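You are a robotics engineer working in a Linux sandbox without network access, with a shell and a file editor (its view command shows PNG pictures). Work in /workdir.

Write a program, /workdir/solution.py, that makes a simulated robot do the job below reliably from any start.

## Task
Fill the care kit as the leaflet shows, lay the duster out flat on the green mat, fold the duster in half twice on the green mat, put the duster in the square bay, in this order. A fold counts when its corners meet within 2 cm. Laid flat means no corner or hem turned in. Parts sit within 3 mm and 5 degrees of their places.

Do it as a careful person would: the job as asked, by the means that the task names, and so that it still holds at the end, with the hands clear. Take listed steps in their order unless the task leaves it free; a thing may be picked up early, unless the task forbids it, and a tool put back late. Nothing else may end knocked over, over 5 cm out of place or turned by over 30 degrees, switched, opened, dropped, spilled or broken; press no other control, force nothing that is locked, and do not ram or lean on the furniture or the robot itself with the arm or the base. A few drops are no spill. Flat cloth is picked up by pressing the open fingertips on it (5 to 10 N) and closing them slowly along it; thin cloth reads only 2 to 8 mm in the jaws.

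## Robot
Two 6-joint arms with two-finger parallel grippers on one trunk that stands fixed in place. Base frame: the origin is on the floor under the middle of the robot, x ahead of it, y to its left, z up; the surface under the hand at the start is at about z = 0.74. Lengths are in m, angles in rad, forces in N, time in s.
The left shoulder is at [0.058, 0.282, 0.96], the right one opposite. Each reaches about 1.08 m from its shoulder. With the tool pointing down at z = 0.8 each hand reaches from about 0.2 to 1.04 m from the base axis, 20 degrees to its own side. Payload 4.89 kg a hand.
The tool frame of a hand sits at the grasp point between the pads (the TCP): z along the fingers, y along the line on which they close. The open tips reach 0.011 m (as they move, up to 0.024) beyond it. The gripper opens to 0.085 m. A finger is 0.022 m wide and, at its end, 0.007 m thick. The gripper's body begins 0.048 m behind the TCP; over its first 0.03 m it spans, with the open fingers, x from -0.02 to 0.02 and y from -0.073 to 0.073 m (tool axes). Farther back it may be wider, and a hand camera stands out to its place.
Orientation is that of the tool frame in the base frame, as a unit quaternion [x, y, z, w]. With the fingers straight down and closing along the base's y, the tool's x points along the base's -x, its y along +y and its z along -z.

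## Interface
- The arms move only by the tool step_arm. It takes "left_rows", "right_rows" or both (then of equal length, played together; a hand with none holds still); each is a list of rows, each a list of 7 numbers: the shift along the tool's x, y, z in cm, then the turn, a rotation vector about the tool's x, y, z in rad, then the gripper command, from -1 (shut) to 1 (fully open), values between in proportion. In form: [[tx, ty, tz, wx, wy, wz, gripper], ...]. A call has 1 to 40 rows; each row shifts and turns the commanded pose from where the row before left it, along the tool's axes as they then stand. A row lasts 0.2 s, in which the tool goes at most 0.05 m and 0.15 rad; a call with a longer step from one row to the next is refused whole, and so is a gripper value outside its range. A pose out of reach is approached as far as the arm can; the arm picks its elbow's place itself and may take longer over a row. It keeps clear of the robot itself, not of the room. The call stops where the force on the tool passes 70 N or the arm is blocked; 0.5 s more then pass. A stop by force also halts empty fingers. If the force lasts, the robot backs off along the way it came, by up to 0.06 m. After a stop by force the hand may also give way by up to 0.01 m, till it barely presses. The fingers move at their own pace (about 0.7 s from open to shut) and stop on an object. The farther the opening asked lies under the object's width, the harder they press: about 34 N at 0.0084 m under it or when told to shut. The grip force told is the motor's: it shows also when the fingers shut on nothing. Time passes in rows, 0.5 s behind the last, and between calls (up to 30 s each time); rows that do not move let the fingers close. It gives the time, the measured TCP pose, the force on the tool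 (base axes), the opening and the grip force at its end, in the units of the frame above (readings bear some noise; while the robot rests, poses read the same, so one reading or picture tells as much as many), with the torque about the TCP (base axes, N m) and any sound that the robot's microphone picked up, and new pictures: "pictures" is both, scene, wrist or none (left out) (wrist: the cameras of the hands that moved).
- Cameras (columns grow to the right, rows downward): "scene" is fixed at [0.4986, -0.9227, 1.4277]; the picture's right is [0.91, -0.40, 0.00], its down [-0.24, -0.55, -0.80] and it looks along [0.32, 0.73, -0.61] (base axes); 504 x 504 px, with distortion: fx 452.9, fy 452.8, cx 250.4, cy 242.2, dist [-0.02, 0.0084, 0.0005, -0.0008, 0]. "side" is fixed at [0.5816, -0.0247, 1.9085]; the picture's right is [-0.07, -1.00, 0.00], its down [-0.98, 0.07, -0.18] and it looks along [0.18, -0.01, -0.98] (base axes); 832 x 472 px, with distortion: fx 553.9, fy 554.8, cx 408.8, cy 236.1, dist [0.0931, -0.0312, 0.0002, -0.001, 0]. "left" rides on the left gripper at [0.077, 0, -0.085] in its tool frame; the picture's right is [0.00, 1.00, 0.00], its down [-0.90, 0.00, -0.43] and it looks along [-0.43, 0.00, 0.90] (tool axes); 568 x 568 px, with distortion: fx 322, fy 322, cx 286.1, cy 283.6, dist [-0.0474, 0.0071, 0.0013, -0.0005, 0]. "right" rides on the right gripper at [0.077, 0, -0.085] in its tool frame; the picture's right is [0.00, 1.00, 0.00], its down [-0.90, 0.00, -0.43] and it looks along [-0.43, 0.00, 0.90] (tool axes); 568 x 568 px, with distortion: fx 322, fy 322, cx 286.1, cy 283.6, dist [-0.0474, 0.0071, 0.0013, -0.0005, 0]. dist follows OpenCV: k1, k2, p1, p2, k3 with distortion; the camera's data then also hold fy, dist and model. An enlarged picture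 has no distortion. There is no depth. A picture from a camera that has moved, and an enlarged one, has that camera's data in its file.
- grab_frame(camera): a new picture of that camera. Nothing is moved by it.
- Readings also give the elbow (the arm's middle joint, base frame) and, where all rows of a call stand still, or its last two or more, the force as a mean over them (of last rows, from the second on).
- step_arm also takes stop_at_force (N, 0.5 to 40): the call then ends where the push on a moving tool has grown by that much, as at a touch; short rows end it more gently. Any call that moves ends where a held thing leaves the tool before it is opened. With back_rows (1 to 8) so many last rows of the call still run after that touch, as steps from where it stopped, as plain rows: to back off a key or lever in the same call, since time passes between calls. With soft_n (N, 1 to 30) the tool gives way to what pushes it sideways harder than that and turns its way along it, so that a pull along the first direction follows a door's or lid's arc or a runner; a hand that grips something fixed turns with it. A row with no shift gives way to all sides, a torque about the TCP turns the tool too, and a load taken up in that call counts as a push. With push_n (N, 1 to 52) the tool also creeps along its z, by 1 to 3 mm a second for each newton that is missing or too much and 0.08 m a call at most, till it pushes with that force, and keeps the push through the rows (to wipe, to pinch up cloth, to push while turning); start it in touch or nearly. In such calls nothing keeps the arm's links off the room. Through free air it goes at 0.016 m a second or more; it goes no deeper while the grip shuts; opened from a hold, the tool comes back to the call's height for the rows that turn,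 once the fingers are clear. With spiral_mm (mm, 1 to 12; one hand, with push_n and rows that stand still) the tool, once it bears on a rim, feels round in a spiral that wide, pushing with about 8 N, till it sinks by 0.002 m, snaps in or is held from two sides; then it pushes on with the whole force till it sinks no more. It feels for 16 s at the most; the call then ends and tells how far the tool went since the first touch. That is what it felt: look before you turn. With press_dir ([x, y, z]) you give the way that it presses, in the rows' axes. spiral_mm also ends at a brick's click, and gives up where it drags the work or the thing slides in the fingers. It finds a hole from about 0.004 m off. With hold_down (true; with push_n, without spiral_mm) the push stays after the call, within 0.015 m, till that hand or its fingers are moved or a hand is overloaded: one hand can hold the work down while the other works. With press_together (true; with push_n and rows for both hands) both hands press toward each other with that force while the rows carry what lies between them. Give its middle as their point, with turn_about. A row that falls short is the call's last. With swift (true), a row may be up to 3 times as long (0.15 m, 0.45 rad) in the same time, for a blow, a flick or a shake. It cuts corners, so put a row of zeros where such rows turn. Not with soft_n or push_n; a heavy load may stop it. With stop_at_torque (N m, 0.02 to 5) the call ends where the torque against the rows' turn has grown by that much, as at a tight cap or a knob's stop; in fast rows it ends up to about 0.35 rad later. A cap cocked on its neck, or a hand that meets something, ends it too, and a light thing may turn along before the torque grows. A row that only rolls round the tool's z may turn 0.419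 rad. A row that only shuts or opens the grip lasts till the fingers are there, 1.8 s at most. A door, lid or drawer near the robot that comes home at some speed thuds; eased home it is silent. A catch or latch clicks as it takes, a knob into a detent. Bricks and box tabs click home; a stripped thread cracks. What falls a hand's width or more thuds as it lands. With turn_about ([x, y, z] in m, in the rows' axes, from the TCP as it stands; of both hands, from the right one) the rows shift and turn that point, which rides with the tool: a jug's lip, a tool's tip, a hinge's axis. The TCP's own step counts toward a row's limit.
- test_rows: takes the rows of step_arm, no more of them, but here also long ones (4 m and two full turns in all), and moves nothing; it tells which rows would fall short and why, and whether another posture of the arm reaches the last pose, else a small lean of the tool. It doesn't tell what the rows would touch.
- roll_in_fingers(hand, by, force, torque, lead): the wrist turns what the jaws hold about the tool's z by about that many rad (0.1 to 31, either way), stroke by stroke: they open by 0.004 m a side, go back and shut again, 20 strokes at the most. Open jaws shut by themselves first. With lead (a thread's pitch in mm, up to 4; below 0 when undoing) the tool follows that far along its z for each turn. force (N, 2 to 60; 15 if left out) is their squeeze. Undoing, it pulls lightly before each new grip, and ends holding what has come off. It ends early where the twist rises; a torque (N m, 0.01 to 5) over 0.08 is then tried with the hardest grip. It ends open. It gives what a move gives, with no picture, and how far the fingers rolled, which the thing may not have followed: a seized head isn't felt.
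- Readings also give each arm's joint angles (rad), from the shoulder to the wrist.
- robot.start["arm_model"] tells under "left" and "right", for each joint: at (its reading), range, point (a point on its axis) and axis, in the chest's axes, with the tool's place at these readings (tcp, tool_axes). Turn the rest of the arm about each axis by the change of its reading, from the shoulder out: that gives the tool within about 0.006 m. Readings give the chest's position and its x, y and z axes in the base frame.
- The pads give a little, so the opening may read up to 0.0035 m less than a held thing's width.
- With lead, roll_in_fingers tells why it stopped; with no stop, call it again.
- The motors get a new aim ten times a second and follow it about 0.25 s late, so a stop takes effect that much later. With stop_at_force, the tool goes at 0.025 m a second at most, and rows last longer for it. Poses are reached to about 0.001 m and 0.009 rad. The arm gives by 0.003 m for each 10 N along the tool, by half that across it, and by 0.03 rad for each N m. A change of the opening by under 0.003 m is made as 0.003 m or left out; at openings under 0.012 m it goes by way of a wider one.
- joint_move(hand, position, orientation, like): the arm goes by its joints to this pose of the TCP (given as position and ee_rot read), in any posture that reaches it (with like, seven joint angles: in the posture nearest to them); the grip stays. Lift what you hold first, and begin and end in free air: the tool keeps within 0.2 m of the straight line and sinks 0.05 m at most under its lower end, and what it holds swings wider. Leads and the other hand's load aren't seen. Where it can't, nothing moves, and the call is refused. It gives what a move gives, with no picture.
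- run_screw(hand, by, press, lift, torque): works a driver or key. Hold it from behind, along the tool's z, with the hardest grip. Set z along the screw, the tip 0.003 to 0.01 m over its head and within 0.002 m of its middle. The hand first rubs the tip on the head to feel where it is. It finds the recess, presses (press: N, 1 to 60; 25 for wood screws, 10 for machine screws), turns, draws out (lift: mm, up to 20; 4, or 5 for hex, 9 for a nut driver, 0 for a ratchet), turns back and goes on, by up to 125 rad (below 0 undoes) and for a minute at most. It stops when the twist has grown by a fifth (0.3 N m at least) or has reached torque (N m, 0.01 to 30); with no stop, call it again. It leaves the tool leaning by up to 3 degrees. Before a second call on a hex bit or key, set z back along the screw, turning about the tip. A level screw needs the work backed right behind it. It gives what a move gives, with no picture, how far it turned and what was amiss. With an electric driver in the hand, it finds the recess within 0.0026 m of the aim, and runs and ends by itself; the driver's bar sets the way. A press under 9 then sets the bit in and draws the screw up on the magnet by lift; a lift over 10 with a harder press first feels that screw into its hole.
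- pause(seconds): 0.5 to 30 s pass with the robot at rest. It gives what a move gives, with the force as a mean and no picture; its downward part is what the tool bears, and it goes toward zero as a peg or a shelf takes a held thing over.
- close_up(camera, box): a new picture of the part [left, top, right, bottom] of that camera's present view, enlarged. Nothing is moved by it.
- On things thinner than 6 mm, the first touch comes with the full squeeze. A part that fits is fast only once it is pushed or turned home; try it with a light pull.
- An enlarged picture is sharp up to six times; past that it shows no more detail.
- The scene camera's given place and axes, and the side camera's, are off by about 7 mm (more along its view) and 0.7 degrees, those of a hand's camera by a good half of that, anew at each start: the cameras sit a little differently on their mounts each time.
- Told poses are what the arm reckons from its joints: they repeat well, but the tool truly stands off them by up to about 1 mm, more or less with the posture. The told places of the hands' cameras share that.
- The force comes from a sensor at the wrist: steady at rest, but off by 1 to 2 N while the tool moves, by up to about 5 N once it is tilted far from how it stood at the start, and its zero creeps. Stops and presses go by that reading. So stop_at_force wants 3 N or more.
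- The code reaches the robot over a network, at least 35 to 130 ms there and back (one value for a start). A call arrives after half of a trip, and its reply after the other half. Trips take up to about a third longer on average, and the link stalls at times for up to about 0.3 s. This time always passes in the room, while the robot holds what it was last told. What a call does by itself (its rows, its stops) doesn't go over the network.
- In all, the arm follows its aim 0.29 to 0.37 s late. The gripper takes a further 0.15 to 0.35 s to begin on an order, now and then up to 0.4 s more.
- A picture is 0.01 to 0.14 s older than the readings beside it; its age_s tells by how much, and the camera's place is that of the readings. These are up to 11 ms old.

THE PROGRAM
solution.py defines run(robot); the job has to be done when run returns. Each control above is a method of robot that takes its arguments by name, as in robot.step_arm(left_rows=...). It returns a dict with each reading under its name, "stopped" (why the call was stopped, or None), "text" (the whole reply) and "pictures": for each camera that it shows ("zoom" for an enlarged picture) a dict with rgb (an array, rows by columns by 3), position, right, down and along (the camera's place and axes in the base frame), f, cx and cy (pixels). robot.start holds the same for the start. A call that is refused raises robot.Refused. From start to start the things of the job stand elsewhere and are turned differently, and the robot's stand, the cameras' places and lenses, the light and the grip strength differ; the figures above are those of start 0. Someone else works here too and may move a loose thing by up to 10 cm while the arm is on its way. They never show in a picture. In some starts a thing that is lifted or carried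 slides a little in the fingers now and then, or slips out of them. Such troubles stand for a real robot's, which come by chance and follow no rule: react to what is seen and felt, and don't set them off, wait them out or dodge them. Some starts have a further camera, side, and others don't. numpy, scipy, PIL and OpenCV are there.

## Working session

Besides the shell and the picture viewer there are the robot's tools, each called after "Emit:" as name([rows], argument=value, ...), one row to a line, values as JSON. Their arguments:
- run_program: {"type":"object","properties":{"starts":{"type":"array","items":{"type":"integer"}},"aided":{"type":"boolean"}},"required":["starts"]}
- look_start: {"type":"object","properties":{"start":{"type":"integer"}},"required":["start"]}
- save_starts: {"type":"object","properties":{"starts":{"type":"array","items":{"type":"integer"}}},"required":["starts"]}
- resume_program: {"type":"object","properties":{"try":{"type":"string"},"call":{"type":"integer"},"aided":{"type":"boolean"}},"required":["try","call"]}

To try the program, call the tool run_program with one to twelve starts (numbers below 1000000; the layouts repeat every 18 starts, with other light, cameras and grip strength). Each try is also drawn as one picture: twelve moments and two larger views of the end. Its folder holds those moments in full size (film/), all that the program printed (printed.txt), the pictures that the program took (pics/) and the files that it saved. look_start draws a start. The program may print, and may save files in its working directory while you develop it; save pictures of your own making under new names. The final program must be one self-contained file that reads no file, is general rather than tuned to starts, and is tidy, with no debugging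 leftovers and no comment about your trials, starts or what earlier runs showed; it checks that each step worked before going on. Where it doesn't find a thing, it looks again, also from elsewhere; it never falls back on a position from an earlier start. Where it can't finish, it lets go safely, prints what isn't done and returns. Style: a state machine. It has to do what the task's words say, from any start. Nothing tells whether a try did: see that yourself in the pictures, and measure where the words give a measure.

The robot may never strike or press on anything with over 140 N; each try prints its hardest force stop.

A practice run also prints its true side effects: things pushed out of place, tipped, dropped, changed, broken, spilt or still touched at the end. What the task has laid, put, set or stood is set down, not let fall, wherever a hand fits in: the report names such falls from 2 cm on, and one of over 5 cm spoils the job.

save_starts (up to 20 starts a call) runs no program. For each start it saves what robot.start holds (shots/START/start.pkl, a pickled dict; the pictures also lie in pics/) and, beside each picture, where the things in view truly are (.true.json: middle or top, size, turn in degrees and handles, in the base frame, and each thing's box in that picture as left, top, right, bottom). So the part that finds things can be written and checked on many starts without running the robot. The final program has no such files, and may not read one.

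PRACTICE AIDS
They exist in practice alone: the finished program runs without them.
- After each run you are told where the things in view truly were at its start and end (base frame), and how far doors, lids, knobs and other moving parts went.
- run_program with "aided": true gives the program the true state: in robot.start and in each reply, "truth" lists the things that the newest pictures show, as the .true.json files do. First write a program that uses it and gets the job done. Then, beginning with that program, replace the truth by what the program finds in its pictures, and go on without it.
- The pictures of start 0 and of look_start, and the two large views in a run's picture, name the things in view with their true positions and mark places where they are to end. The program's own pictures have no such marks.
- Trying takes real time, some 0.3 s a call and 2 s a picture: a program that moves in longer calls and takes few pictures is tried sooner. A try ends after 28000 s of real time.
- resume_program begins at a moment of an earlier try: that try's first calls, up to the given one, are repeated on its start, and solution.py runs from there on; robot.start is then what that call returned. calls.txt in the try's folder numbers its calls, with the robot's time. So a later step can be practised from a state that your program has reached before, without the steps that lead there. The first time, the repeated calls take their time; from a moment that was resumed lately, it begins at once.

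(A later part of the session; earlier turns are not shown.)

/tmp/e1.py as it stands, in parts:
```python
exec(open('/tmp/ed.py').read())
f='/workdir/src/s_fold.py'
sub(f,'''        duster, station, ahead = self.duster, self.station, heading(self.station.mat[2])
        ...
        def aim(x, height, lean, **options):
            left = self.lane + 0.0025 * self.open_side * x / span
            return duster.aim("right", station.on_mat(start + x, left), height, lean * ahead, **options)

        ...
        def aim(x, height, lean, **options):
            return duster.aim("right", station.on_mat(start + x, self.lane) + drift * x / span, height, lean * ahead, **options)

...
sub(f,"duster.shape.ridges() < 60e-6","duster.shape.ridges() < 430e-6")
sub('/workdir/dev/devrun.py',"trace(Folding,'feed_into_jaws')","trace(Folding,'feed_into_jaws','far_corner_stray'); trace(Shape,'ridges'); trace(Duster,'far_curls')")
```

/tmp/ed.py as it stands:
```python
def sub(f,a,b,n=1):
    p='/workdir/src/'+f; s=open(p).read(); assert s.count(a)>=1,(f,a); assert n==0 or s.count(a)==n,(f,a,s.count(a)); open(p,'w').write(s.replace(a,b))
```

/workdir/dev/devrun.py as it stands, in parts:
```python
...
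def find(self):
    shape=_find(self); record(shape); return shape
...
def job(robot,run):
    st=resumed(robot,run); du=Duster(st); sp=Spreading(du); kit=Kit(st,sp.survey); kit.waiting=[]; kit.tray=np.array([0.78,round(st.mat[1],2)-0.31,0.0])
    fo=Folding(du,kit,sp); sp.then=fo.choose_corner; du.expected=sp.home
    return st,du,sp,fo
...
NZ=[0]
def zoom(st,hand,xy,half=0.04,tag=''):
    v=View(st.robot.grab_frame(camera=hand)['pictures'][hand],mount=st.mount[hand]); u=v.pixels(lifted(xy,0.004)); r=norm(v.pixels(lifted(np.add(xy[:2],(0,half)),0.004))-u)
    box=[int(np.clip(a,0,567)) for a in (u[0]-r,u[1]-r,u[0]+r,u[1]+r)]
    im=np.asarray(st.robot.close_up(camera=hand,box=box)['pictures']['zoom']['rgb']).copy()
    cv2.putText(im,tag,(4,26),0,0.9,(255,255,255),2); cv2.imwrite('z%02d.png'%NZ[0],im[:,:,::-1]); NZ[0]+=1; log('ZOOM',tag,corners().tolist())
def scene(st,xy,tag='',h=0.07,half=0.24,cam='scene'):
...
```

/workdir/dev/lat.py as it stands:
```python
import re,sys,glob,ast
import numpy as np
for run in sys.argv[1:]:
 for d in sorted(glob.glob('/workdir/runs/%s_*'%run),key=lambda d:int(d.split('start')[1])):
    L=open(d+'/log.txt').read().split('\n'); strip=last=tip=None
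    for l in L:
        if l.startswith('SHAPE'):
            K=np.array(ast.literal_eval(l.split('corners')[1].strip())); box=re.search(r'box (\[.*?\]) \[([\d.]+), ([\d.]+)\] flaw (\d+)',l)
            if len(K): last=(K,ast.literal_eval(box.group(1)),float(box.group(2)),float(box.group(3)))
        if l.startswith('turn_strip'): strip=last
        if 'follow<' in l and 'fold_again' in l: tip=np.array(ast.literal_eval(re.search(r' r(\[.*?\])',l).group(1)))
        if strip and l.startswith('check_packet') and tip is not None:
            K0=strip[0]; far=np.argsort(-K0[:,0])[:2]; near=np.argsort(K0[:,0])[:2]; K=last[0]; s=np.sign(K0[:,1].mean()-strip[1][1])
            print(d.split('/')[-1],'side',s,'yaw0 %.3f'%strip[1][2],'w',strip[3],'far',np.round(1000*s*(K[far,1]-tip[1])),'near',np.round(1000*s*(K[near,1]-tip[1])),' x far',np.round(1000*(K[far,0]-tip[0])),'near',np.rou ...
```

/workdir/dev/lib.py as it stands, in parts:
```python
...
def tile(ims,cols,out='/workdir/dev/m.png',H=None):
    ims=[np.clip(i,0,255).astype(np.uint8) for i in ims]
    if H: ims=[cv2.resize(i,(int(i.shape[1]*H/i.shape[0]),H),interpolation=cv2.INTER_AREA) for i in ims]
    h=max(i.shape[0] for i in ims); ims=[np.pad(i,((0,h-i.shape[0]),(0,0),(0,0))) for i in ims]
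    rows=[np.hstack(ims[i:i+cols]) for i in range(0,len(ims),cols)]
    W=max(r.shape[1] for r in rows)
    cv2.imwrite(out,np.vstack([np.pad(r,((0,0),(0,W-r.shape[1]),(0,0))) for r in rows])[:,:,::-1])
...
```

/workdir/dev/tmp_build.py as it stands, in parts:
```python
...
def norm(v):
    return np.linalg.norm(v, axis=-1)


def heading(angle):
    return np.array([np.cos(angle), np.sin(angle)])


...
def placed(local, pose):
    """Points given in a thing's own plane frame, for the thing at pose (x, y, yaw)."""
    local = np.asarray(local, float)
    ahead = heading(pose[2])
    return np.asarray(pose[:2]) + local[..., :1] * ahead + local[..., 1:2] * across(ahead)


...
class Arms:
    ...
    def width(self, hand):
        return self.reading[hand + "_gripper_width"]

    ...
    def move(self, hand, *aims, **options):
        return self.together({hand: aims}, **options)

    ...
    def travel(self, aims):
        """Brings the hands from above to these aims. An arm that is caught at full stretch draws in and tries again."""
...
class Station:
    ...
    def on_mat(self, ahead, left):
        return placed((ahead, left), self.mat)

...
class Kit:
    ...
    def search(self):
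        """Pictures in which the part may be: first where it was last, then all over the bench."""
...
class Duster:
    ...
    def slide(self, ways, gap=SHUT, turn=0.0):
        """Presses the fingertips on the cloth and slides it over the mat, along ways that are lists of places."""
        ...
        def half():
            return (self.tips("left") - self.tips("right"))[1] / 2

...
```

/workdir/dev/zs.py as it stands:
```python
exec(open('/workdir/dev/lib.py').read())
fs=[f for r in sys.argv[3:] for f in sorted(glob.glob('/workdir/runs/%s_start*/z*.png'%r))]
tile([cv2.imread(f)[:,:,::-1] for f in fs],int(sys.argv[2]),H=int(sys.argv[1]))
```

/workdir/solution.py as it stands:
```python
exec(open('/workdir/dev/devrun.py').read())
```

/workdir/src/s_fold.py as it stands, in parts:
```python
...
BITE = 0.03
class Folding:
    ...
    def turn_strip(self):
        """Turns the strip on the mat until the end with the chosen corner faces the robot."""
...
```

Emit:
resume_program(try="060_start106", call=326, aided=true)

```text
start 106: the program ran to its end; ended at 918 s after 66 calls; force stops 0; side effects: none; picture: runs/069_start106/film.png
truly, at the start (base frame, m): wax tin middle [0.688, 0.094, 0.753], turned -40.0 degrees; horsehair brush middle [0.665, 0.326, 0.756], turned -100.0 degrees; balm bottle middle [0.746, 0.391, 0.779], turned -36.0 degrees; edge slicker middle [0.801, 0.233, 0.771], turned -13.0 degrees; duster middle [0.927, 0.148, 0.759], its own corners [[0.879, 0.251, 0.741], [0.914, 0.148, 0.741], [1.045, 0.085, 0.747], [0.855, 0.149, 0.741]], 25% lying open; green mat top [0.79, -0.11, 0.74], turned -90.0 degrees; square bay top [0.738, -0.42, 0.745], turned -90.0 degrees; door lever middle [0.389, 0.672, 1.021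], turned to -0.0 degrees (shut 0.0, open 40.0); care kit tray middle [0.78, -0.42, 0.751], turned -90.0 degrees
truly, at the end (base frame, m): wax tin middle [0.884, -0.353, 0.758], turned -42.0 degrees; horsehair brush middle [0.883, -0.409, 0.761], turned -90.0 degrees; balm bottle middle [0.883, -0.455, 0.784], turned -36.0 degrees; edge slicker middle [0.883, -0.497, 0.776], turned -11.0 degrees; duster middle [0.737, -0.416, 0.749], its own corners [[0.806, -0.352, 0.746], [0.799, -0.342, 0.746], [0.797, -0.339, 0.749], [0.755, -0.388, 0.749]], 27% lying open; green mat top [0.79, -0.11, 0.74], turned -90.0 degrees; square bay top [0.738, -0.419, 0.745], turned -90.0 degrees; care kit tray middle [0.78, -0.419, 0.751], turned -90.0 degrees; care kit leaflet middle [1.147, -0.379, 0.873], turned -95.0 degrees; door lever middle [0.389, 0.672, 1.021], turned to -0.0 degrees (shut 0.0, open 40.0)
truly, parts that move: door lever turns from 0 (shut) to 40 (open) degrees: -0 at the start, -0 to -0 on the way, -0 at the end
RESULT mat 3D 64 xy 64 [[-14.0, -5.0, 2.0], [0.0, 0.0, 0.0], [2.0, 3.0, 4.0], [-44.0, 46.0, 3.0]] [150. 153.]
pack
RESULT bay 3D 65 xy 65 [[0.0, 0.0, 5.0], [-7.0, 10.0, 5.0], [-9.0, 13.0, 8.0], [-51.0, -36.0, 8.0]] [157. 150.]
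None
```

```bash
cd /workdir; grep -h "far_corner_stray(\|ridges" runs/069*/log.txt; python3 dev/lat.py 069
```

```text
069_start106 side -1.0 yaw0 0.004 w 147.0 far [57. 60.] near [65. 14.]  x far [24. 22.] near [  8. -22.]
```

```bash
cd /workdir; cut -c1-250 runs/069_start106/log.txt | sed -n 1,50p; sed -n 1,13p runs/067_start106/log.txt | cut -c1-250; python3 dev/zs.py 500 2 069; diff runs/067_start106/solution.py runs/069_start106/solution.py
```

```text
   #1 t=752/7 travel<rest<make_room<look  l[0.6202, 0.2897, 0.9809] F[-0.7, 0.3, 0.3] w85.3 
   #2 t=755/9 travel<look<look_at<find  r[0.7075, -0.1299, 1.0722] F[-0.5, -0.7, -0.3] w85.3 
   #3 pic right tin[0.884, -0.353, 0.758] brush[0.883, -0.409, 0.761] bottle[0.883, -0.455, 0.784] slicker[0.883, -0.497, 0.776] tray[0.78, -0.419, 0.751]
SHAPE 0  area 0.499 open 0.5 top 0.749 box [0.6917, -0.0915, 0.0019] [148.0, 297.0] flaw 3 cuts [5, 4, 4, 5] D [296, 297, 5, 4, 298, 295] corners [[0.623, 0.056, 0.741], [0.622, -0.24, 0.741], [0.625, -0.242, 0.743], [0.624, 0.055, 0.746]]
   #4 t=759/13 travel<rest<turn_strip  r[0.6189, -0.5103, 0.9803] F[0.0, -0.3, 0.1] w85.3 
   #5 t=762/15 travel<slide<turn_strip  l[0.6909, -0.0922, 0.7832] F[-0.9, 0.4, 0.3] w80.3 
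   #6 t=765/19 slide<turn_strip {'stop_at_force': 3} l[0.6916, -0.0917, 0.7553] F[-1.2, 0.4, 1.6] w80.3 STOP stopped in row 8 (left hand): the force on the tool changed by as much as was asked; the c
   #7 t=769/29 slide<turn_strip {'push_n': 4} l[0.7645, -0.0793, 0.7548] F[-2.0, 0.1, 3.9] w80.9 
   #8 t=771/31 slide<turn_strip  l[0.7649, -0.0798, 0.8131] F[-0.7, 0.1, -0.1] w80.3 
   #9 t=775/34 travel<rest<make_room<look  l[0.6191, 0.2908, 0.979] F[-0.6, 0.3, 0.6] w80.3 
   #10 t=778/37 travel<look<look_at<find  r[0.7626, -0.1006, 1.0696] F[-0.6, -1.3, 0.3] w85.3 
   #11 pic right tin[0.884, -0.353, 0.758] brush[0.883, -0.409, 0.761] bottle[0.883, -0.455, 0.784] slicker[0.883, -0.497, 0.776]
SHAPE 1  area 0.496 open 0.52 top 0.748 box [0.763, -0.0782, 0.0044] [297.0, 147.0] flaw 3 cuts [4, 5, 3, 3] D [294, 295, 5, 5, 297, 292] corners [[0.617, -0.149, 0.741], [0.911, -0.15, 0.741], [0.914, -0.147, 0.743], [0.619, -0.149, 0.746]]
turn_strip() -> fold_again
   #12 t=780/39 travel<rest<feed_into_jaws  l[0.6204, 0.2898, 0.9799] F[-0.8, 0.2, 0.2] w80.3 
   #13 t=786/42 travel<feed_into_jaws<fold_again  r[0.525, -0.0817, 0.7577] F[-4.2, 0.7, 1.4] w36.0 
   #14 t=788/43 feed_into_jaws<fold_again {'stop_at_force': 4} r[0.5465, -0.0801, 0.7557] F[-4.1, -0.4, 1.2] w36.0 
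   #15 t=793/47 travel<slide<feed_into_jaws  l[0.6851, -0.0784, 0.7816] F[-1.0, 0.3, 0.6] w80.3 
   #16 t=796/50 slide<feed_into_jaws<fold_again {'stop_at_force': 3} l[0.6867, -0.0792, 0.7551] F[-0.8, 0.5, 1.6] w80.3 STOP stopped in row 8 (left hand): the force on the tool changed by as much as was asked; the c
   #17 t=799/56 slide<feed_into_jaws<fold_again {'push_n': 4} l[0.6122, -0.0791, 0.7548] F[0.8, -0.3, 3.4] w80.9 
   #18 t=801/59 slide<feed_into_jaws<fold_again  l[0.6112, -0.08, 0.8131] F[-0.4, 0.2, -0.1] w80.3 
   #19 t=804/66 feed_into_jaws<fold_again  r[0.5453, -0.0797, 0.7444] F[-3.9, -0.1, 1.2] w11.9 
   #20 t=809/76 travel<rest<feed_into_jaws  l[0.6205, 0.2909, 0.9776] F[-0.7, 0.0, 0.4] w80.3 
feed_into_jaws() -> True
   #21 t=818/98 follow<fold_again  r[0.7648, -0.0843, 0.7756] F[-2.2, -0.3, 1.4] w10.7 
   #22 t=819/102 loosen<fold_again  r[0.7648, -0.0844, 0.7753] F[-1.8, 0.2, 0.8] w20.9 
   #23 t=821/105 fold_again  r[0.774, -0.0825, 0.8838] F[-0.7, -0.3, -0.6] w20.9 
fold_again() -> check_packet
   #24 t=825/107 travel<look<look_at<find  r[0.7121, -0.0997, 1.0703] F[-0.5, -0.7, 0.0] w84.7 
   #25 pic right tin[0.884, -0.353, 0.758] brush[0.883, -0.409, 0.761] bottle[0.883, -0.455, 0.784] slicker[0.883, -0.497, 0.776]
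SHAPE 2  area 0.259 open 0.27 top 0.76 box [0.712, -0.0749, 0.0011] [150.0, 153.0] flaw 3 cuts [3, 6, 11, 2] D [15, 63, 59, 5, 18, 64] corners [[0.773, -0.149, 0.743], [0.787, -0.144, 0.741], [0.789, -0.141, 0.745], [0.743, -0.098, 0.744]]
RESULT mat [[0.773, -0.149, 0.743], [0.787, -0.144, 0.741], [0.789, -0.141, 0.745], [0.743, -0.098, 0.744]]
   #26 pic right tin[0.884, -0.353, 0.758] brush[0.883, -0.409, 0.761] bottle[0.883, -0.455, 0.784] slicker[0.883, -0.497, 0.776]
ZOOM mat [[0.773, -0.149, 0.743], [0.787, -0.144, 0.741], [0.789, -0.141, 0.745], [0.743, -0.098, 0.744]]
   #28 t=827/112 travel<look<look_at<find  r[0.7117, -0.0949, 1.0694] F[-0.2, -1.4, 0.1] w84.7 
   #29 pic right tin[0.884, -0.353, 0.758] brush[0.883, -0.409, 0.761] bottle[0.883, -0.455, 0.784] slicker[0.883, -0.497, 0.776]
SHAPE 3  area 0.260 open 0.27 top 0.76 box [0.712, -0.0755, 0.001] [150.0, 153.0] flaw 4 cuts [3, 5, 12, 2] D [15, 63, 59, 5, 18, 64] corners [[0.773, -0.149, 0.743], [0.787, -0.144, 0.741], [0.789, -0.141, 0.745], [0.743, -0.098, 0.744]]
   #30 t=830/115 travel<look<look_at_corners<lac  r[0.6901, -0.0974, 0.8907] F[0.1, -0.5, 0.8] w85.3 
   #31 pic right tin[0.884, -0.353, 0.758] brush[0.883, -0.409, 0.761] bottle[0.883, -0.455, 0.784] slicker[0.883, -0.497, 0.776] tray[0.78, -0.419, 0.751]
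   #32 t=834/119 travel<look<look_at_corners<lac  r[0.7326, -0.0963, 0.89] F[-0.3, 0.3, 0.4] w85.3 
   #33 pic right tin[0.884, -0.353, 0.758] brush[0.883, -0.409, 0.761] bottle[0.883, -0.455, 0.784] slicker[0.883, -0.497, 0.776] tray[0.78, -0.419, 0.751]
   #34 t=839/122 travel<rest<make_room<look  r[0.6203, -0.5099, 0.9808] F[-0.4, 0.2, 0.6] w85.3 
   #35 t=842/124 travel<look<look_at_corners<lac  l[0.6917, -0.0536, 0.8893] F[-0.2, 0.3, 0.5] w85.3 
   #36 pic left tin[0.884, -0.353, 0.758] brush[0.883, -0.409, 0.761] bottle[0.883, -0.455, 0.784] slicker[0.883, -0.497, 0.776] tray[0.78, -0.419, 0.751]
   #37 t=846/128 travel<look<look_at_corners<lac  l[0.7333, -0.0542, 0.8904] F[-0.8, 0.4, 0.6] w85.3 
   #38 pic left tin[0.884, -0.353, 0.758] brush[0.883, -0.409, 0.761] bottle[0.883, -0.455, 0.784] slicker[0.883, -0.497, 0.776] tray[0.78, -0.419, 0.751]
SHAPE 3 c area 0.253 open 0.27 top 0.76 box [0.7115, -0.0748, 0.0032] [148.0, 151.0] flaw 2 cuts [3, 5, 8, 4] D [15, 63, 59, 5, 18, 64] corners [[0.773, -0.149, 0.743], [0.787, -0.144, 0.741], [0.789, -0.141, 0.745], [0.743, -0.098, 0.744]]
check_packet() -> pack
   #39 t=850/132 travel<look<view_pockets<pack  r[0.8852, -0.4346, 0.8853] F[-0.5, -0.1, 0.6] w85.3 
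   #40 pic right tin[0.884, -0.353, 0.758] brush[0.883, -0.409, 0.761] bottle[0.883, -0.455, 0.784] slicker[0.883, -0.497, 0.776] tray[0.78, -0.419, 0.751]
   #1 t=752/4 travel<rest<make_room<look  l[0.6202, 0.2897, 0.9809] F[-0.7, 0.3, 0.3] w85.3 
   #2 t=755/7 travel<look<look_at<find  r[0.7075, -0.1299, 1.0722] F[-0.5, -0.7, -0.3] w85.3 
   #3 pic right tin[0.884, -0.353, 0.758] brush[0.883, -0.409, 0.761] bottle[0.883, -0.455, 0.784] slicker[0.883, -0.497, 0.776] tray[0.78, -0.419, 0.751]
SHAPE 0  area 0.499 open 0.5 top 0.749 box [0.6917, -0.0915, 0.0019] [148.0, 297.0] flaw 3 cuts [5, 4, 4, 5] D [296, 297, 5, 4, 298, 295] corners [[0.623, 0.056, 0.741], [0.622, -0.24, 0.741], [0.625, -0.242, 0.743], [0.624, 0.055, 0.746]]
   #4 t=759/12 travel<rest<turn_strip  r[0.6194, -0.5105, 0.9803] F[-0.3, 0.0, -0.1] w85.3 
   #5 t=762/16 travel<slide<turn_strip  l[0.6913, -0.092, 0.7824] F[-0.9, 0.2, 0.3] w80.3 
   #6 t=765/21 slide<turn_strip {'stop_at_force': 3} l[0.6916, -0.0908, 0.7554] F[-1.2, 0.1, 1.6] w80.3 
   #7 t=769/44 slide<turn_strip {'push_n': 4} l[0.765, -0.0804, 0.7546] F[-2.4, 0.5, 4.5] w80.9 
   #8 t=770/48 slide<turn_strip  l[0.7643, -0.0801, 0.8133] F[-1.0, 0.5, 0.2] w80.3 
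   #9 t=774/52 travel<rest<make_room<look  l[0.6201, 0.2897, 0.9804] F[-1.1, 0.2, 0.1] w80.3 
   #10 t=778/56 travel<look<look_at<find  r[0.7637, -0.0992, 1.0676] F[-0.3, -0.6, -0.1] w85.3 
   #11 pic right tin[0.884, -0.353, 0.758] brush[0.883, -0.409, 0.761] bottle[0.883, -0.455, 0.784] slicker[0.883, -0.497, 0.776]
SHAPE 1  area 0.498 open 0.52 top 0.748 box [0.7639, -0.0793, -0.0029] [298.0, 147.0] flaw 2 cuts [5, 5, 5, 4] D [293, 295, 5, 5, 296, 292] corners [[0.618, -0.149, 0.741], [0.911, -0.152, 0.741], [0.914, -0.149, 0.743], [0.619, -0.149, 0.746]]
```

View /workdir/dev/m.png

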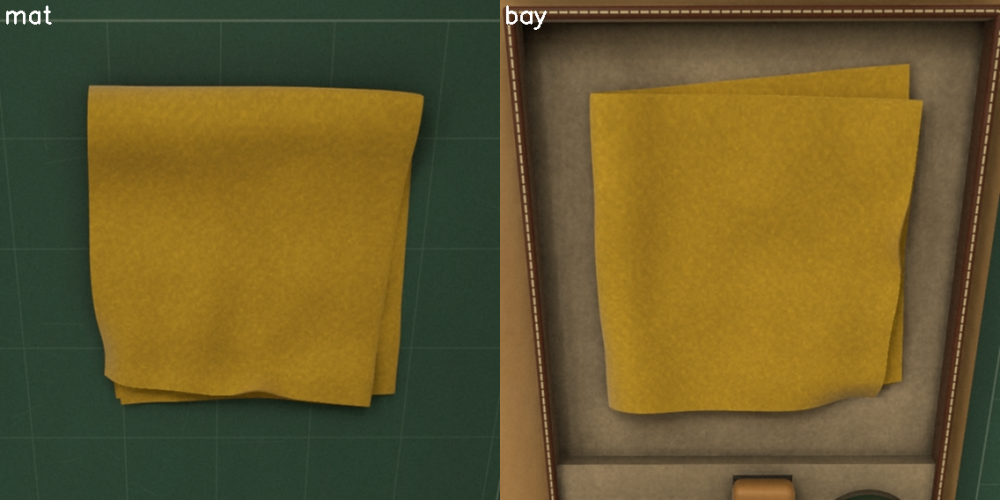

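```bash
cd /workdir; cat > dev/wid.py <<'EOF'
import re,sys,glob,ast
import numpy as np
for run in sys.argv[1:]:
 for d in sorted(glob.glob('/workdir/runs/%s_*'%run),key=lambda d:int(d.split('start')[1])):
    L=open(d+'/log.txt').read().split('\n'); out=[]; last=None
    for i,l in enumerate(L):
        if l.startswith('SHAPE'):
            K=np.array(ast.literal_eval(l.split('corners')[1].strip()))
            if len(K): last=K
        if re.search(r'#\d+ t=\S+ feed_into_jaws<(\w+)\S*  r',l): 
            m=re.search(r'feed_into_jaws<(\w+)\S*  r(\[.*?\]) F(\[.*?\]) w([\d.]+)',l); out.append('%s z%.4f Fz%.1f w%s'%(m.group(1)[:4],ast.literal_eval(m.group(2))[2],ast.literal_eval(m.group(3))[2],m.group(4)))
        m=re.search(r'follow<(fold_again|pack|single).* w([\d.]+)',l)
        if m: out.append(m.group(2))
        if re.match('check_packet|check_bay|RESULT',l) and last is not None: out.append('D%.0f |'%(1000*np.linalg.norm(last[:,None]-last,axis=2).max()))
    if out: print(d.split('/')[-1],' '.join(out))
EOF
python3 dev/wid.py 05? 060 061 062 063 064 065 066 067 069 | cut -c1-330
```

```text
060_start97 fold z0.7450 Fz-2.4 w2.5 D98 | pack z0.7449 Fz-2.1 w6.8 3.7 D102 |
060_start99 fold z0.7452 Fz0.6 w2.5 D21 | pack z0.7446 Fz1.1 w4.5 3.9 D24 |
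060_start100 fold z0.7445 Fz2.4 w2.5 D14 | pack z0.7442 Fz1.9 w4.0 4.0 D11 |
060_start101 fold z0.7447 Fz-3.8 w2.3 D15 | pack z0.7448 Fz-4.0 w4.0 3.6 D14 |
060_start102 fold z0.7448 Fz0.3 w2.6 D14 | pack z0.7444 Fz0.1 w12.8 12.2 D14 |
060_start103 fold z0.7449 Fz-1.3 w2.4 D22 | pack z0.7445 Fz-0.9 w7.2 3.6 D20 |
060_start104 fold z0.7445 Fz-1.0 w2.5 D16 | pack z0.7446 Fz-0.6 w4.7 4.7 D11 |
060_start105 fold z0.7449 Fz2.1 w2.4 D10 | pack z0.7445 Fz2.2 w4.4 4.1 D13 |
060_start106 fold z0.7445 Fz2.0 w2.3 D89 | pack z0.7446 Fz1.4 w5.2 4.9 D34 |
060_start107 fold z0.7446 Fz2.4 w2.4 D16 | pack z0.7446 Fz3.1 w4.1 4.1 D13 |
061_start109 fold z0.7445 Fz-0.5 w2.8 2.8 D18 | pack z0.7445 Fz-1.0 w4.0 3.7 D16 | fold z0.7447 Fz-1.5 w2.5 2.5 D23 |
061_start111 fold z0.7445 Fz-1.3 w9.6 3.3 D26 | fold z0.7448 Fz-0.1 w3.7 3.7 D35 |
061_start113 fold z0.7440 Fz1.6 w2.6 2.6 D14 | pack z0.7445 Fz1.8 w5.1 3.5 D14 |
061_start115 fold z0.7442 Fz1.7 w2.4 2.4 D16 | pack z0.7447 Fz2.0 w6.0 3.6 D17 | fold z0.7446 Fz1.5 w2.4 2.4 D22 | pack z0.7447 Fz2.9 w4.0 4.0 D21 |
061_start117 fold z0.7442 Fz2.2 w2.4 2.4 D23 | pack z0.7448 Fz2.5 w4.0 3.6 D23 | fold z0.7450 Fz2.3 w2.7 2.7 D28 | pack z0.7444 Fz2.4 w4.0 3.6 D25 |
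061_start119 fold z0.7441 Fz-0.1 w2.2 2.2 D17 | pack z0.7451 Fz-0.1 w4.4 4.1 D15 | fold z0.7452 Fz1.1 w2.2 3.0 D24 | pack z0.7442 Fz0.9 w11.8 10.0 D22 |
062_start106 sing z0.7443 Fz2.2 w11.3 3.2 3.2 3.2 3.2 D83 |
064_start106 sing z0.7441 Fz1.8 w11.3 11.3 10.7 3.2 3.2 3.2 3.2 D81 |
065_start106 sing z0.7446 Fz1.9 w2.9 2.9 2.9 2.9 2.9 2.9 3.2 D35 |
066_start106 sing z0.7449 Fz1.3 w3.2 3.2 3.2 3.2 3.2 3.2 3.2 D40 |
067_start106 fold z0.7454 Fz2.3 w2.9 2.3 D19 | D19 | pack z0.7446 Fz1.6 w8.7 4.1 D16 | D16 |
069_start106 fold z0.7444 Fz1.2 w11.9 10.7 D64 | D64 | pack z0.7446 Fz1.7 w4.9 4.3 D65 | D65 |
```

```bash
cd /workdir; ls runs/06[2456]_start106/z*; python3 - <<'EOF'
exec(open('/workdir/dev/lib.py').read())
ims=[]
for r in ('062','064','065'):
    for f in sorted(glob.glob('/workdir/runs/%s_start106/z*.png'%r))[:4]: ims.append(cv2.imread(f)[:,:,::-1])
tile(ims,4,H=380)
EOF
grep -h "feed_into\|PEEK" runs/064_start106/log.txt | cut -c1-200; tail -30 runs/069_start106/calls.txt | cut -c1-200 | head -5
```

```text
runs/062_start106/z00.png
runs/062_start106/z01.png
runs/062_start106/z02.png
runs/062_start106/z03.png
runs/062_start106/z04.png
runs/064_start106/z00.png
runs/064_start106/z01.png
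runs/064_start106/z02.png
runs/064_start106/z03.png
runs/064_start106/z04.png
runs/064_start106/z05.png
runs/064_start106/z06.png
runs/064_start106/z07.png
runs/065_start106/z00.png
runs/065_start106/z01.png
runs/065_start106/z02.png
runs/065_start106/z03.png
runs/065_start106/z04.png
runs/065_start106/z05.png
runs/065_start106/z06.png
runs/065_start106/z07.png
runs/066_start106/z00.png
runs/066_start106/z01.png
runs/066_start106/z02.png
runs/066_start106/z03.png
runs/066_start106/z04.png
runs/066_start106/z05.png
runs/066_start106/z06.png
runs/066_start106/z07.png
   #12 t=781/57 travel<rest<feed_into_jaws  l[0.6204, 0.2898, 0.9802] F[-0.5, 0.6, 0.5] w80.3 
   #13 t=786/65 travel<feed_into_jaws<single  r[0.525, -0.0815, 0.7574] F[-4.3, -0.4, 1.9] w36.0 
   #14 t=788/67 feed_into_jaws<single {'stop_at_force': 4} r[0.5459, -0.0798, 0.7566] F[-4.4, -0.3, 1.1] w36.0 
   #15 t=794/72 travel<slide<feed_into_jaws  l[0.6872, -0.0808, 0.7841] F[-0.6, 0.7, 0.7] w80.3 
   #16 t=796/77 slide<feed_into_jaws<single {'stop_at_force': 3} l[0.6864, -0.0805, 0.7549] F[-0.5, 0.5, 1.6] w80.3 STOP stopped in row 8 (left hand): the force on the tool changed by as much as was a
   #17 t=800/90 slide<feed_into_jaws<single {'push_n': 4} l[0.613, -0.0797, 0.7547] F[1.0, 0.3, 3.7] w80.9 
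   #18 t=801/96 slide<feed_into_jaws<single  l[0.6118, -0.08, 0.8131] F[-0.7, 0.6, 0.4] w80.3 
   #19 t=805/110 feed_into_jaws<single  r[0.5452, -0.0798, 0.7441] F[-4.2, -0.1, 1.8] w11.3 
   #20 t=810/138 travel<rest<feed_into_jaws  l[0.6201, 0.2901, 0.9782] F[-0.8, 0.1, 0.4] w80.3 
feed_into_jaws(0) -> True
PEEK v0 held [[268.0, 70.0, -1.0], [9.0, 59.0, -30.0], [-22.0, 65.0, -19.0], [267.0, 69.0, 4.0]]
PEEK v0.0 [[272.0, 72.0, -11.0], [2.0, 35.0, -41.0], [-24.0, 59.0, -26.0], [271.0, 72.0, -6.0]]
PEEK v0.1 [[232.0, 71.0, -63.0], [-26.0, 35.0, -34.0], [-42.0, 45.0, -11.0], [231.0, 71.0, -58.0]]
PEEK v0.2 [[196.0, 71.0, -91.0], [-7.0, 13.0, -46.0], [-37.0, 43.0, 2.0], [195.0, 71.0, -86.0]]
PEEK v0.3 [[157.0, 71.0, -117.0], [-16.0, 16.0, -44.0], [-8.0, 68.0, 23.0], [156.0, 71.0, -112.0]]
PEEK v0.4 [[87.0, 72.0, -57.0], [-29.0, 30.0, -41.0], [35.0, 64.0, 8.0], [86.0, 72.0, -52.0]]
PEEK v0.5 [[29.0, 70.0, -10.0], [-46.0, 44.0, -5.0], [30.0, 66.0, 12.0], [29.0, 70.0, -5.0]]
363 846.1 s step_arm
364 846.2 s grab_frame
365 849.5 s step_arm
366 849.6 s grab_frame
367 854.6 s step_arm
```

View /workdir/dev/m.png

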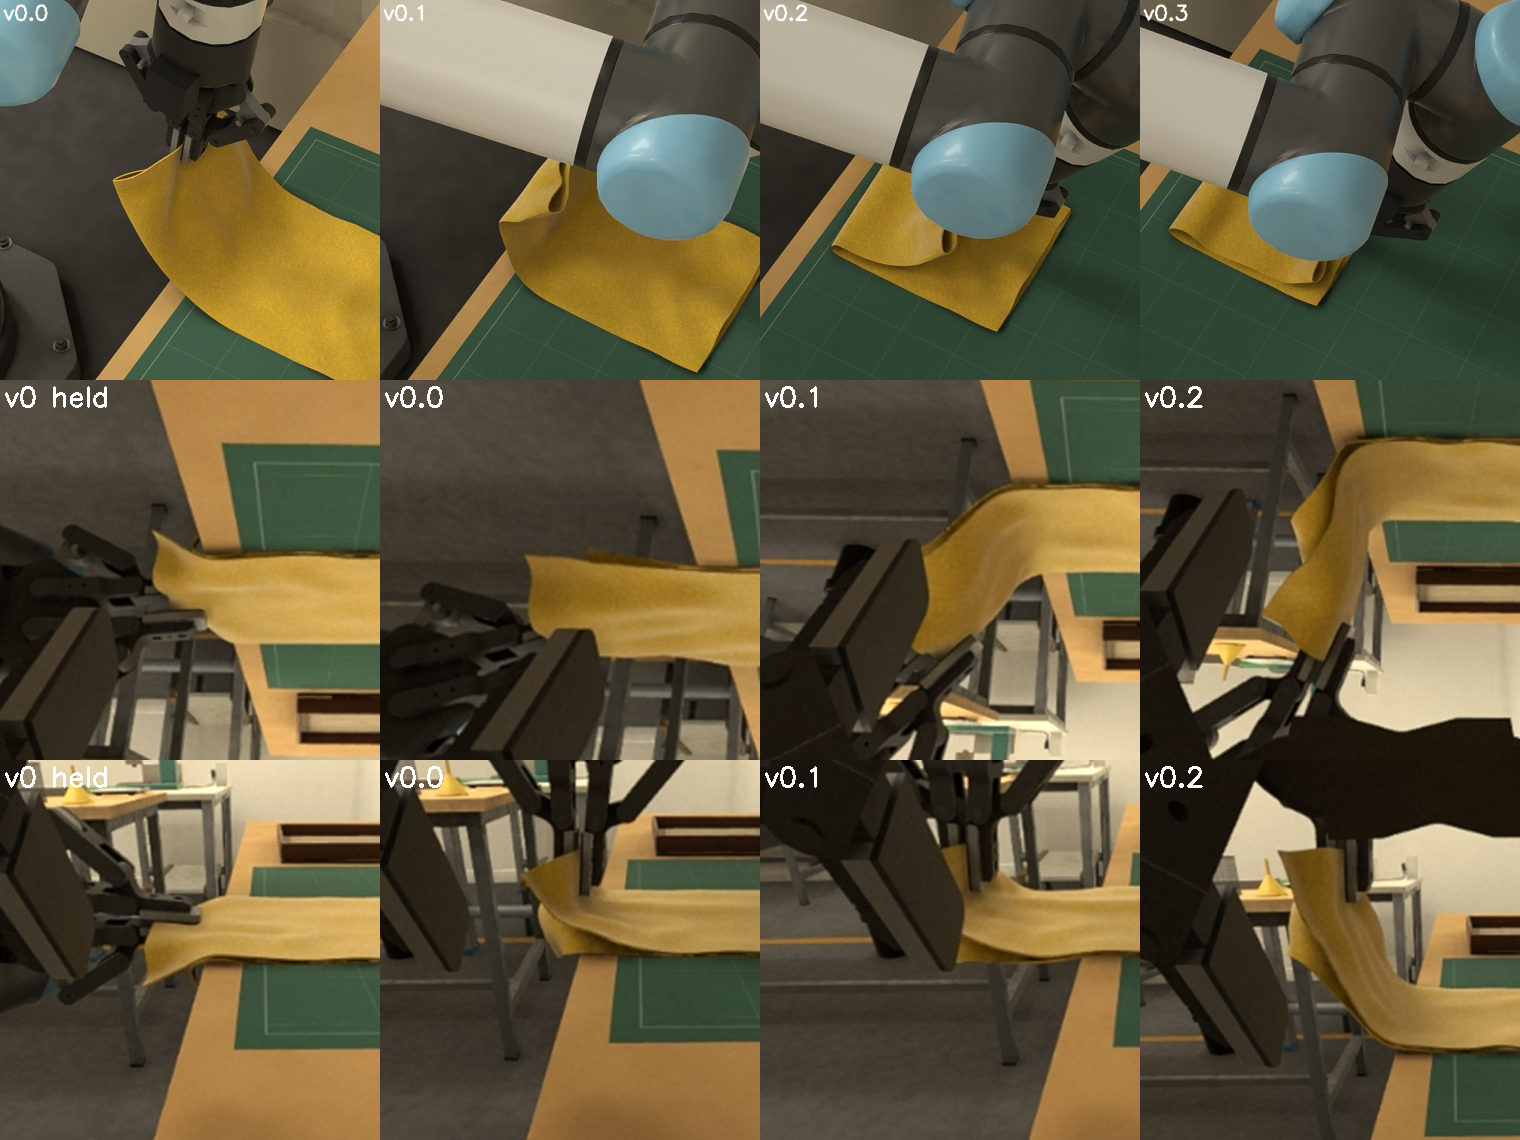

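```bash
cd /workdir; sed -i "s#f='/workdir/src/s_fold.py'#f='s_fold.py'#; s#sub('/workdir/dev/devrun.py'#sub('../dev/devrun.py'#" /tmp/e1.py; python3 /tmp/e1.py; cat > dev/exp.py <<'EOF'
exec(open('/workdir/dev/f2.py').read())
def feed(fo,tag,drop=0.004,lean=1.47,close=True):
    duster, station, shape = fo.duster, fo.station, fo.duster.shape; arms=duster.arms
    ahead, mouth = heading(station.mat[2]), station.on_mat(station.edge - 0.004, fo.lane)
    def jaws(gap, back=0.0, **options):
        return duster.aim("right", mouth - back * ahead, gap / 2 - drop, lean * ahead, gap, **options)
    duster.yaw = {"left": shape.pose[2] - 2.7, "right": station.mat[2] - np.pi / 2}
    arms.travel({"right": jaws(0.036, 0.02)}); arms.move("right", jaws(0.036, speed=CREEP), stop_at_force=4)
    way = np.linspace(placed((0.072 - shape.half[0], 0.0), shape.pose), mouth + (0.072 - BITE) * ahead, 3)
    duster.slide({"left": way}, gap=0.08, turn=station.mat[2] - shape.pose[2])
    zoom(station,'right',mouth-0.012*ahead,0.05,tag+' side') if 0 else None
    im=np.asarray(station.robot.close_up(camera='right',box=[150,230,420,500])['pictures']['zoom']['rgb']); cv2.imwrite('z%02d.png'%NZ[0],im[:,:,::-1]); NZ[0]+=1
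    zoom(station,'left',mouth,0.07,tag+' top')
    if close:
        arms.move("right", jaws(0.024, rows=2), jaws(0.012, rows=2), Aim(gap=SHUT, rows=3)); print(tag,'width',arms.width('right'))
        zoom(station,'left',mouth,0.07,tag+' w%.1f'%(1000*arms.width('right')))
        arms.move("right", jaws(0.036, rows=2))
    duster.slide({"left": way[::-1]}, gap=0.08)
def run(robot):
    st,du,sp,fo=job(robot,'060_start106'); du.expected=st.on_mat(-0.08,0.0); du.find()
    fo.open_side=-1.0; fo.turn_strip()
    for k in range(3): feed(fo,'f%d'%k)
EOF
```

```text
(no output)
```

Emit:
resume_program(try="060_start106", call=326, aided=true)

```text
start 106: the program ran to its end; ended at 890 s after 64 calls; force stops 0; side effects: none; picture: runs/070_start106/film.png
truly, at the start (base frame, m): wax tin middle [0.688, 0.094, 0.753], turned -40.0 degrees; horsehair brush middle [0.665, 0.326, 0.756], turned -100.0 degrees; balm bottle middle [0.746, 0.391, 0.779], turned -36.0 degrees; edge slicker middle [0.801, 0.233, 0.771], turned -13.0 degrees; duster middle [0.927, 0.148, 0.759], its own corners [[0.879, 0.251, 0.741], [0.914, 0.148, 0.741], [1.045, 0.085, 0.747], [0.855, 0.149, 0.741]], 25% lying open; green mat top [0.79, -0.11, 0.74], turned -90.0 degrees; square bay top [0.738, -0.42, 0.745], turned -90.0 degrees; door lever middle [0.389, 0.672, 1.021], turned to -0.0 degrees (shut 0.0, open 40.0); care kit tray middle [0.78, -0.42, 0.751], turned -90.0 degrees
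truly, at the end (base frame, m): wax tin middle [0.884, -0.353, 0.758], turned -42.0 degrees; horsehair brush middle [0.883, -0.409, 0.761], turned -90.0 degrees; balm bottle middle [0.883, -0.455, 0.784], turned -36.0 degrees; edge slicker middle [0.883, -0.497, 0.776], turned -11.0 degrees; duster middle [0.746, -0.081, 0.744], its own corners [[0.616, -0.144, 0.741], [0.882, -0.144, 0.741], [0.884, -0.141, 0.743], [0.619, -0.151, 0.743]], 46% lying open; green mat top [0.79, -0.11, 0.74], turned -90.0 degrees; square bay top [0.738, -0.419, 0.745], turned -90.0 degrees; care kit tray middle [0.78, -0.419, 0.751], turned -90.0 degrees
truly, parts that move: door lever turns from 0 (shut) to 40 (open) degrees: -0 at the start, -0 to -0 on the way, -0 at the end
f0 width 0.0032
f1 width 0.0087
f2 width 0.0032
```

```bash
cd /workdir; python3 dev/zs.py 480 3 070
```

```text
(no output)
```

View /workdir/dev/m.png

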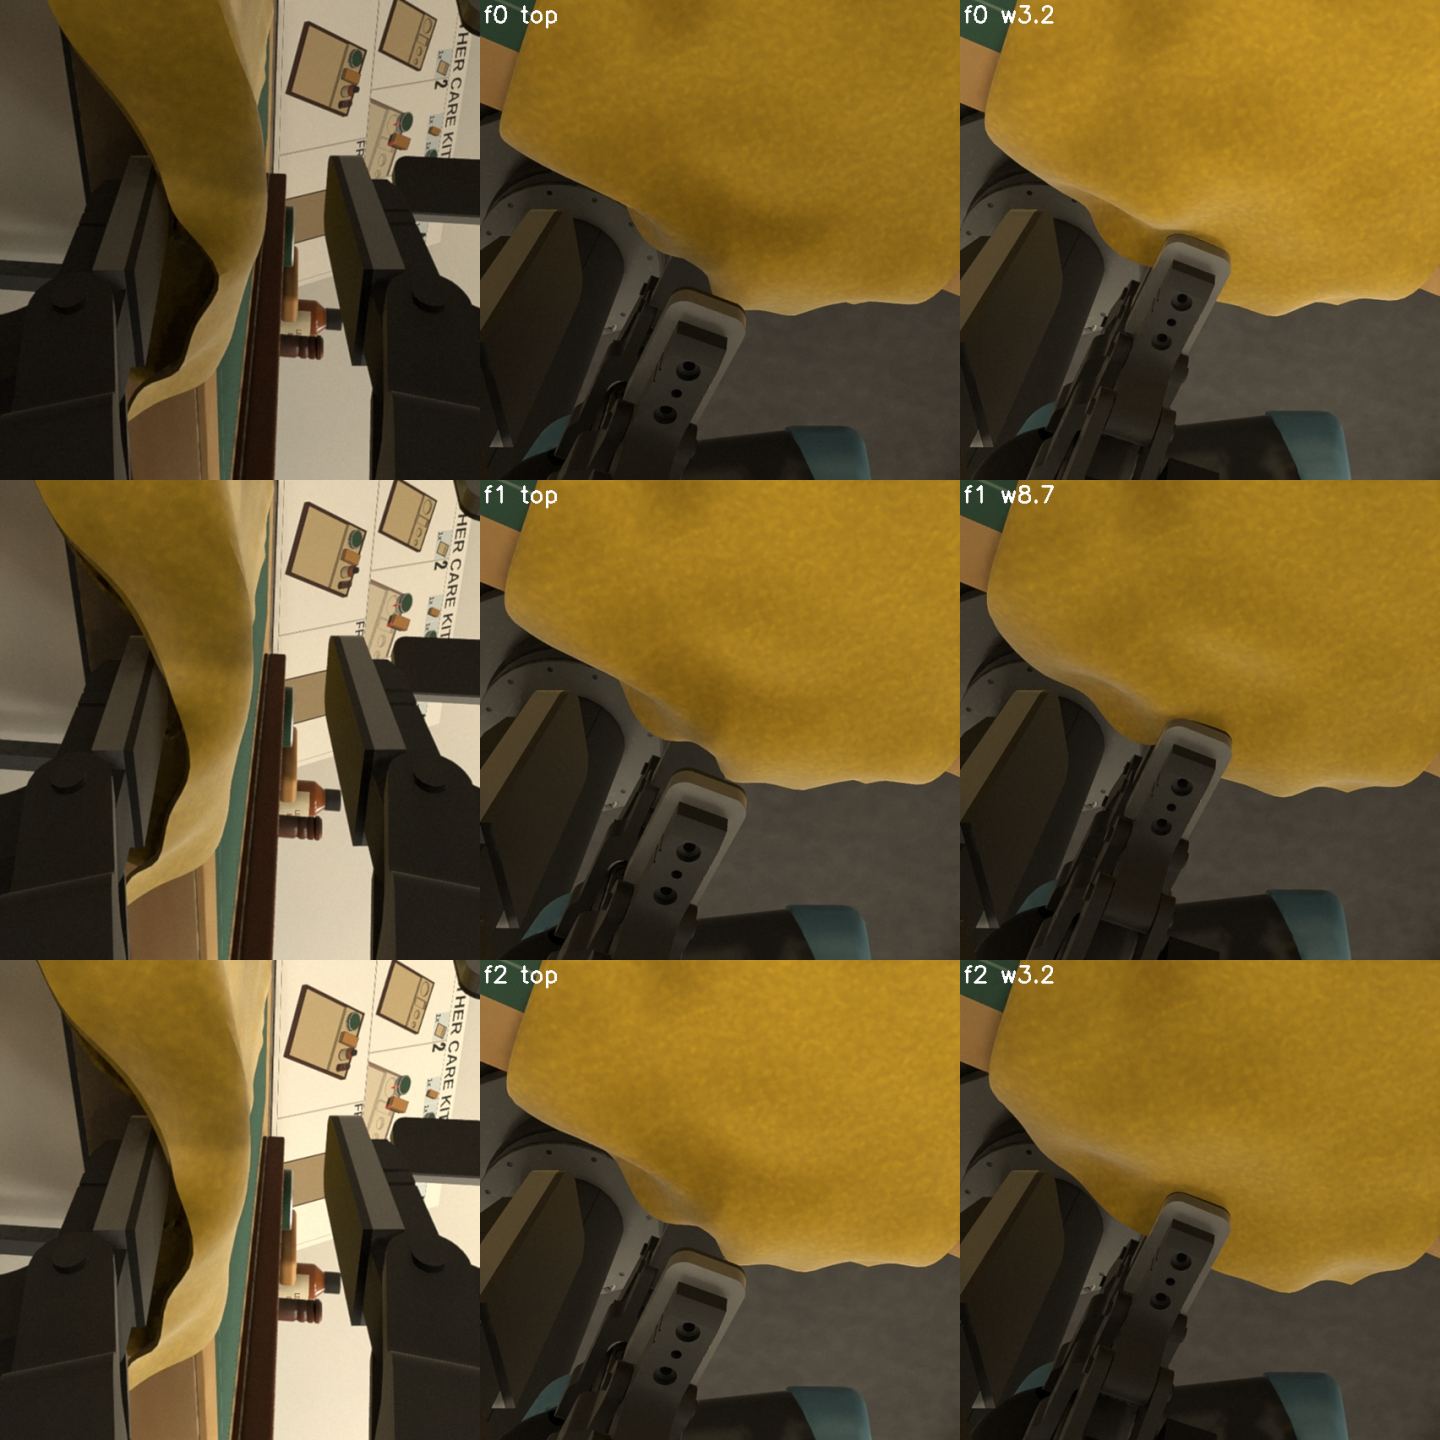

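```bash
cd /workdir; cat > dev/exp.py <<'EOF'
exec(open('/workdir/dev/f2.py').read())
def side(st,tag):
    im=np.asarray(st.robot.close_up(camera='right',box=[150,230,420,500])['pictures']['zoom']['rgb']).copy(); cv2.putText(im,tag,(4,26),0,0.9,(255,255,255),2); cv2.imwrite('z%02d.png'%NZ[0],im[:,:,::-1]); NZ[0]+=1
def feed(fo,tag,first,second,gap=0.036,bite=0.03):
    duster, station, shape = fo.duster, fo.station, fo.duster.shape; arms=duster.arms
    ahead, mouth = heading(station.mat[2]), station.on_mat(station.edge - 0.004, fo.lane)
    def jaws(gap, lean, drop, back=0.0, **options):
        return duster.aim("right", mouth - (back - gap/2*np.cos(lean)) * ahead, gap / 2*np.sin(lean) - drop, lean * ahead, gap, **options)
    duster.yaw = {"left": shape.pose[2] - 2.7, "right": station.mat[2] - np.pi / 2}
    print(tag,arms.travel({"right": jaws(gap,first[0],first[1], 0.02)}),arms.move("right", jaws(gap,*first, speed=CREEP), stop_at_force=4))
    way = np.linspace(placed((0.072 - shape.half[0], 0.0), shape.pose), mouth + (0.072 - bite) * ahead, 3)
    duster.slide({"left": way}, gap=0.08, turn=station.mat[2] - shape.pose[2])
    side(station,tag+' fed')
    arms.move("right", jaws(gap,*second,speed=CREEP)); side(station,tag+' ready')
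    arms.move("right", jaws(0.024,*second, rows=2), jaws(0.012,*second, rows=2), Aim(gap=SHUT, rows=3)); print(tag,'width',arms.width('right'))
    zoom(station,'left',mouth,0.07,tag+' w%.1f'%(1000*arms.width('right')))
    arms.move("right", jaws(0.036,*second, rows=2))
    duster.slide({"left": way[::-1]}, gap=0.08)
def run(robot):
    st,du,sp,fo=job(robot,'060_start106'); du.expected=st.on_mat(-0.08,0.0); du.find()
    fo.open_side=-1.0; fo.turn_strip()
    feed(fo,'B',(2.05,0.003,0.002),(1.57,0.002,0.005),bite=0.032)
    feed(fo,'C',(1.57,0.02,0.0),(1.57,0.002,0.008),gap=0.045,bite=0.034)
    feed(fo,'A',(1.57,0.003,0.0),(1.57,0.003,0.010))
EOF
```

```text
(no output)
```

Emit:
resume_program(try="060_start106", call=326, aided=true)

```text
start 106: the program ran to its end; ended at 902 s after 68 calls; force stops 0; side effects: none; picture: runs/071_start106/film.png
truly, at the start (base frame, m): wax tin middle [0.688, 0.094, 0.753], turned -40.0 degrees; horsehair brush middle [0.665, 0.326, 0.756], turned -100.0 degrees; balm bottle middle [0.746, 0.391, 0.779], turned -36.0 degrees; edge slicker middle [0.801, 0.233, 0.771], turned -13.0 degrees; duster middle [0.927, 0.148, 0.759], its own corners [[0.879, 0.251, 0.741], [0.914, 0.148, 0.741], [1.045, 0.085, 0.747], [0.855, 0.149, 0.741]], 25% lying open; green mat top [0.79, -0.11, 0.74], turned -90.0 degrees; square bay top [0.738, -0.42, 0.745], turned -90.0 degrees; door lever middle [0.389, 0.672, 1.021], turned to -0.0 degrees (shut 0.0, open 40.0); care kit tray middle [0.78, -0.42, 0.751], turned -90.0 degrees
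truly, at the end (base frame, m): wax tin middle [0.884, -0.353, 0.758], turned -42.0 degrees; horsehair brush middle [0.883, -0.409, 0.761], turned -90.0 degrees; balm bottle middle [0.883, -0.455, 0.784], turned -36.0 degrees; edge slicker middle [0.883, -0.497, 0.776], turned -11.0 degrees; duster middle [0.746, -0.086, 0.743], its own corners [[0.598, -0.145, 0.741], [0.885, -0.164, 0.741], [0.887, -0.161, 0.742], [0.605, -0.146, 0.745]], 50% lying open; green mat top [0.79, -0.11, 0.74], turned -90.0 degrees; square bay top [0.738, -0.419, 0.745], turned -90.0 degrees; care kit tray middle [0.78, -0.419, 0.751], turned -90.0 degrees
truly, parts that move: door lever turns from 0 (shut) to 40 (open) degrees: -0 at the start, -0 to -0 on the way, -0 at the end
B False True
B width 0.0241
C False True
C width 0.0241
A False True
A width 0.0241
```

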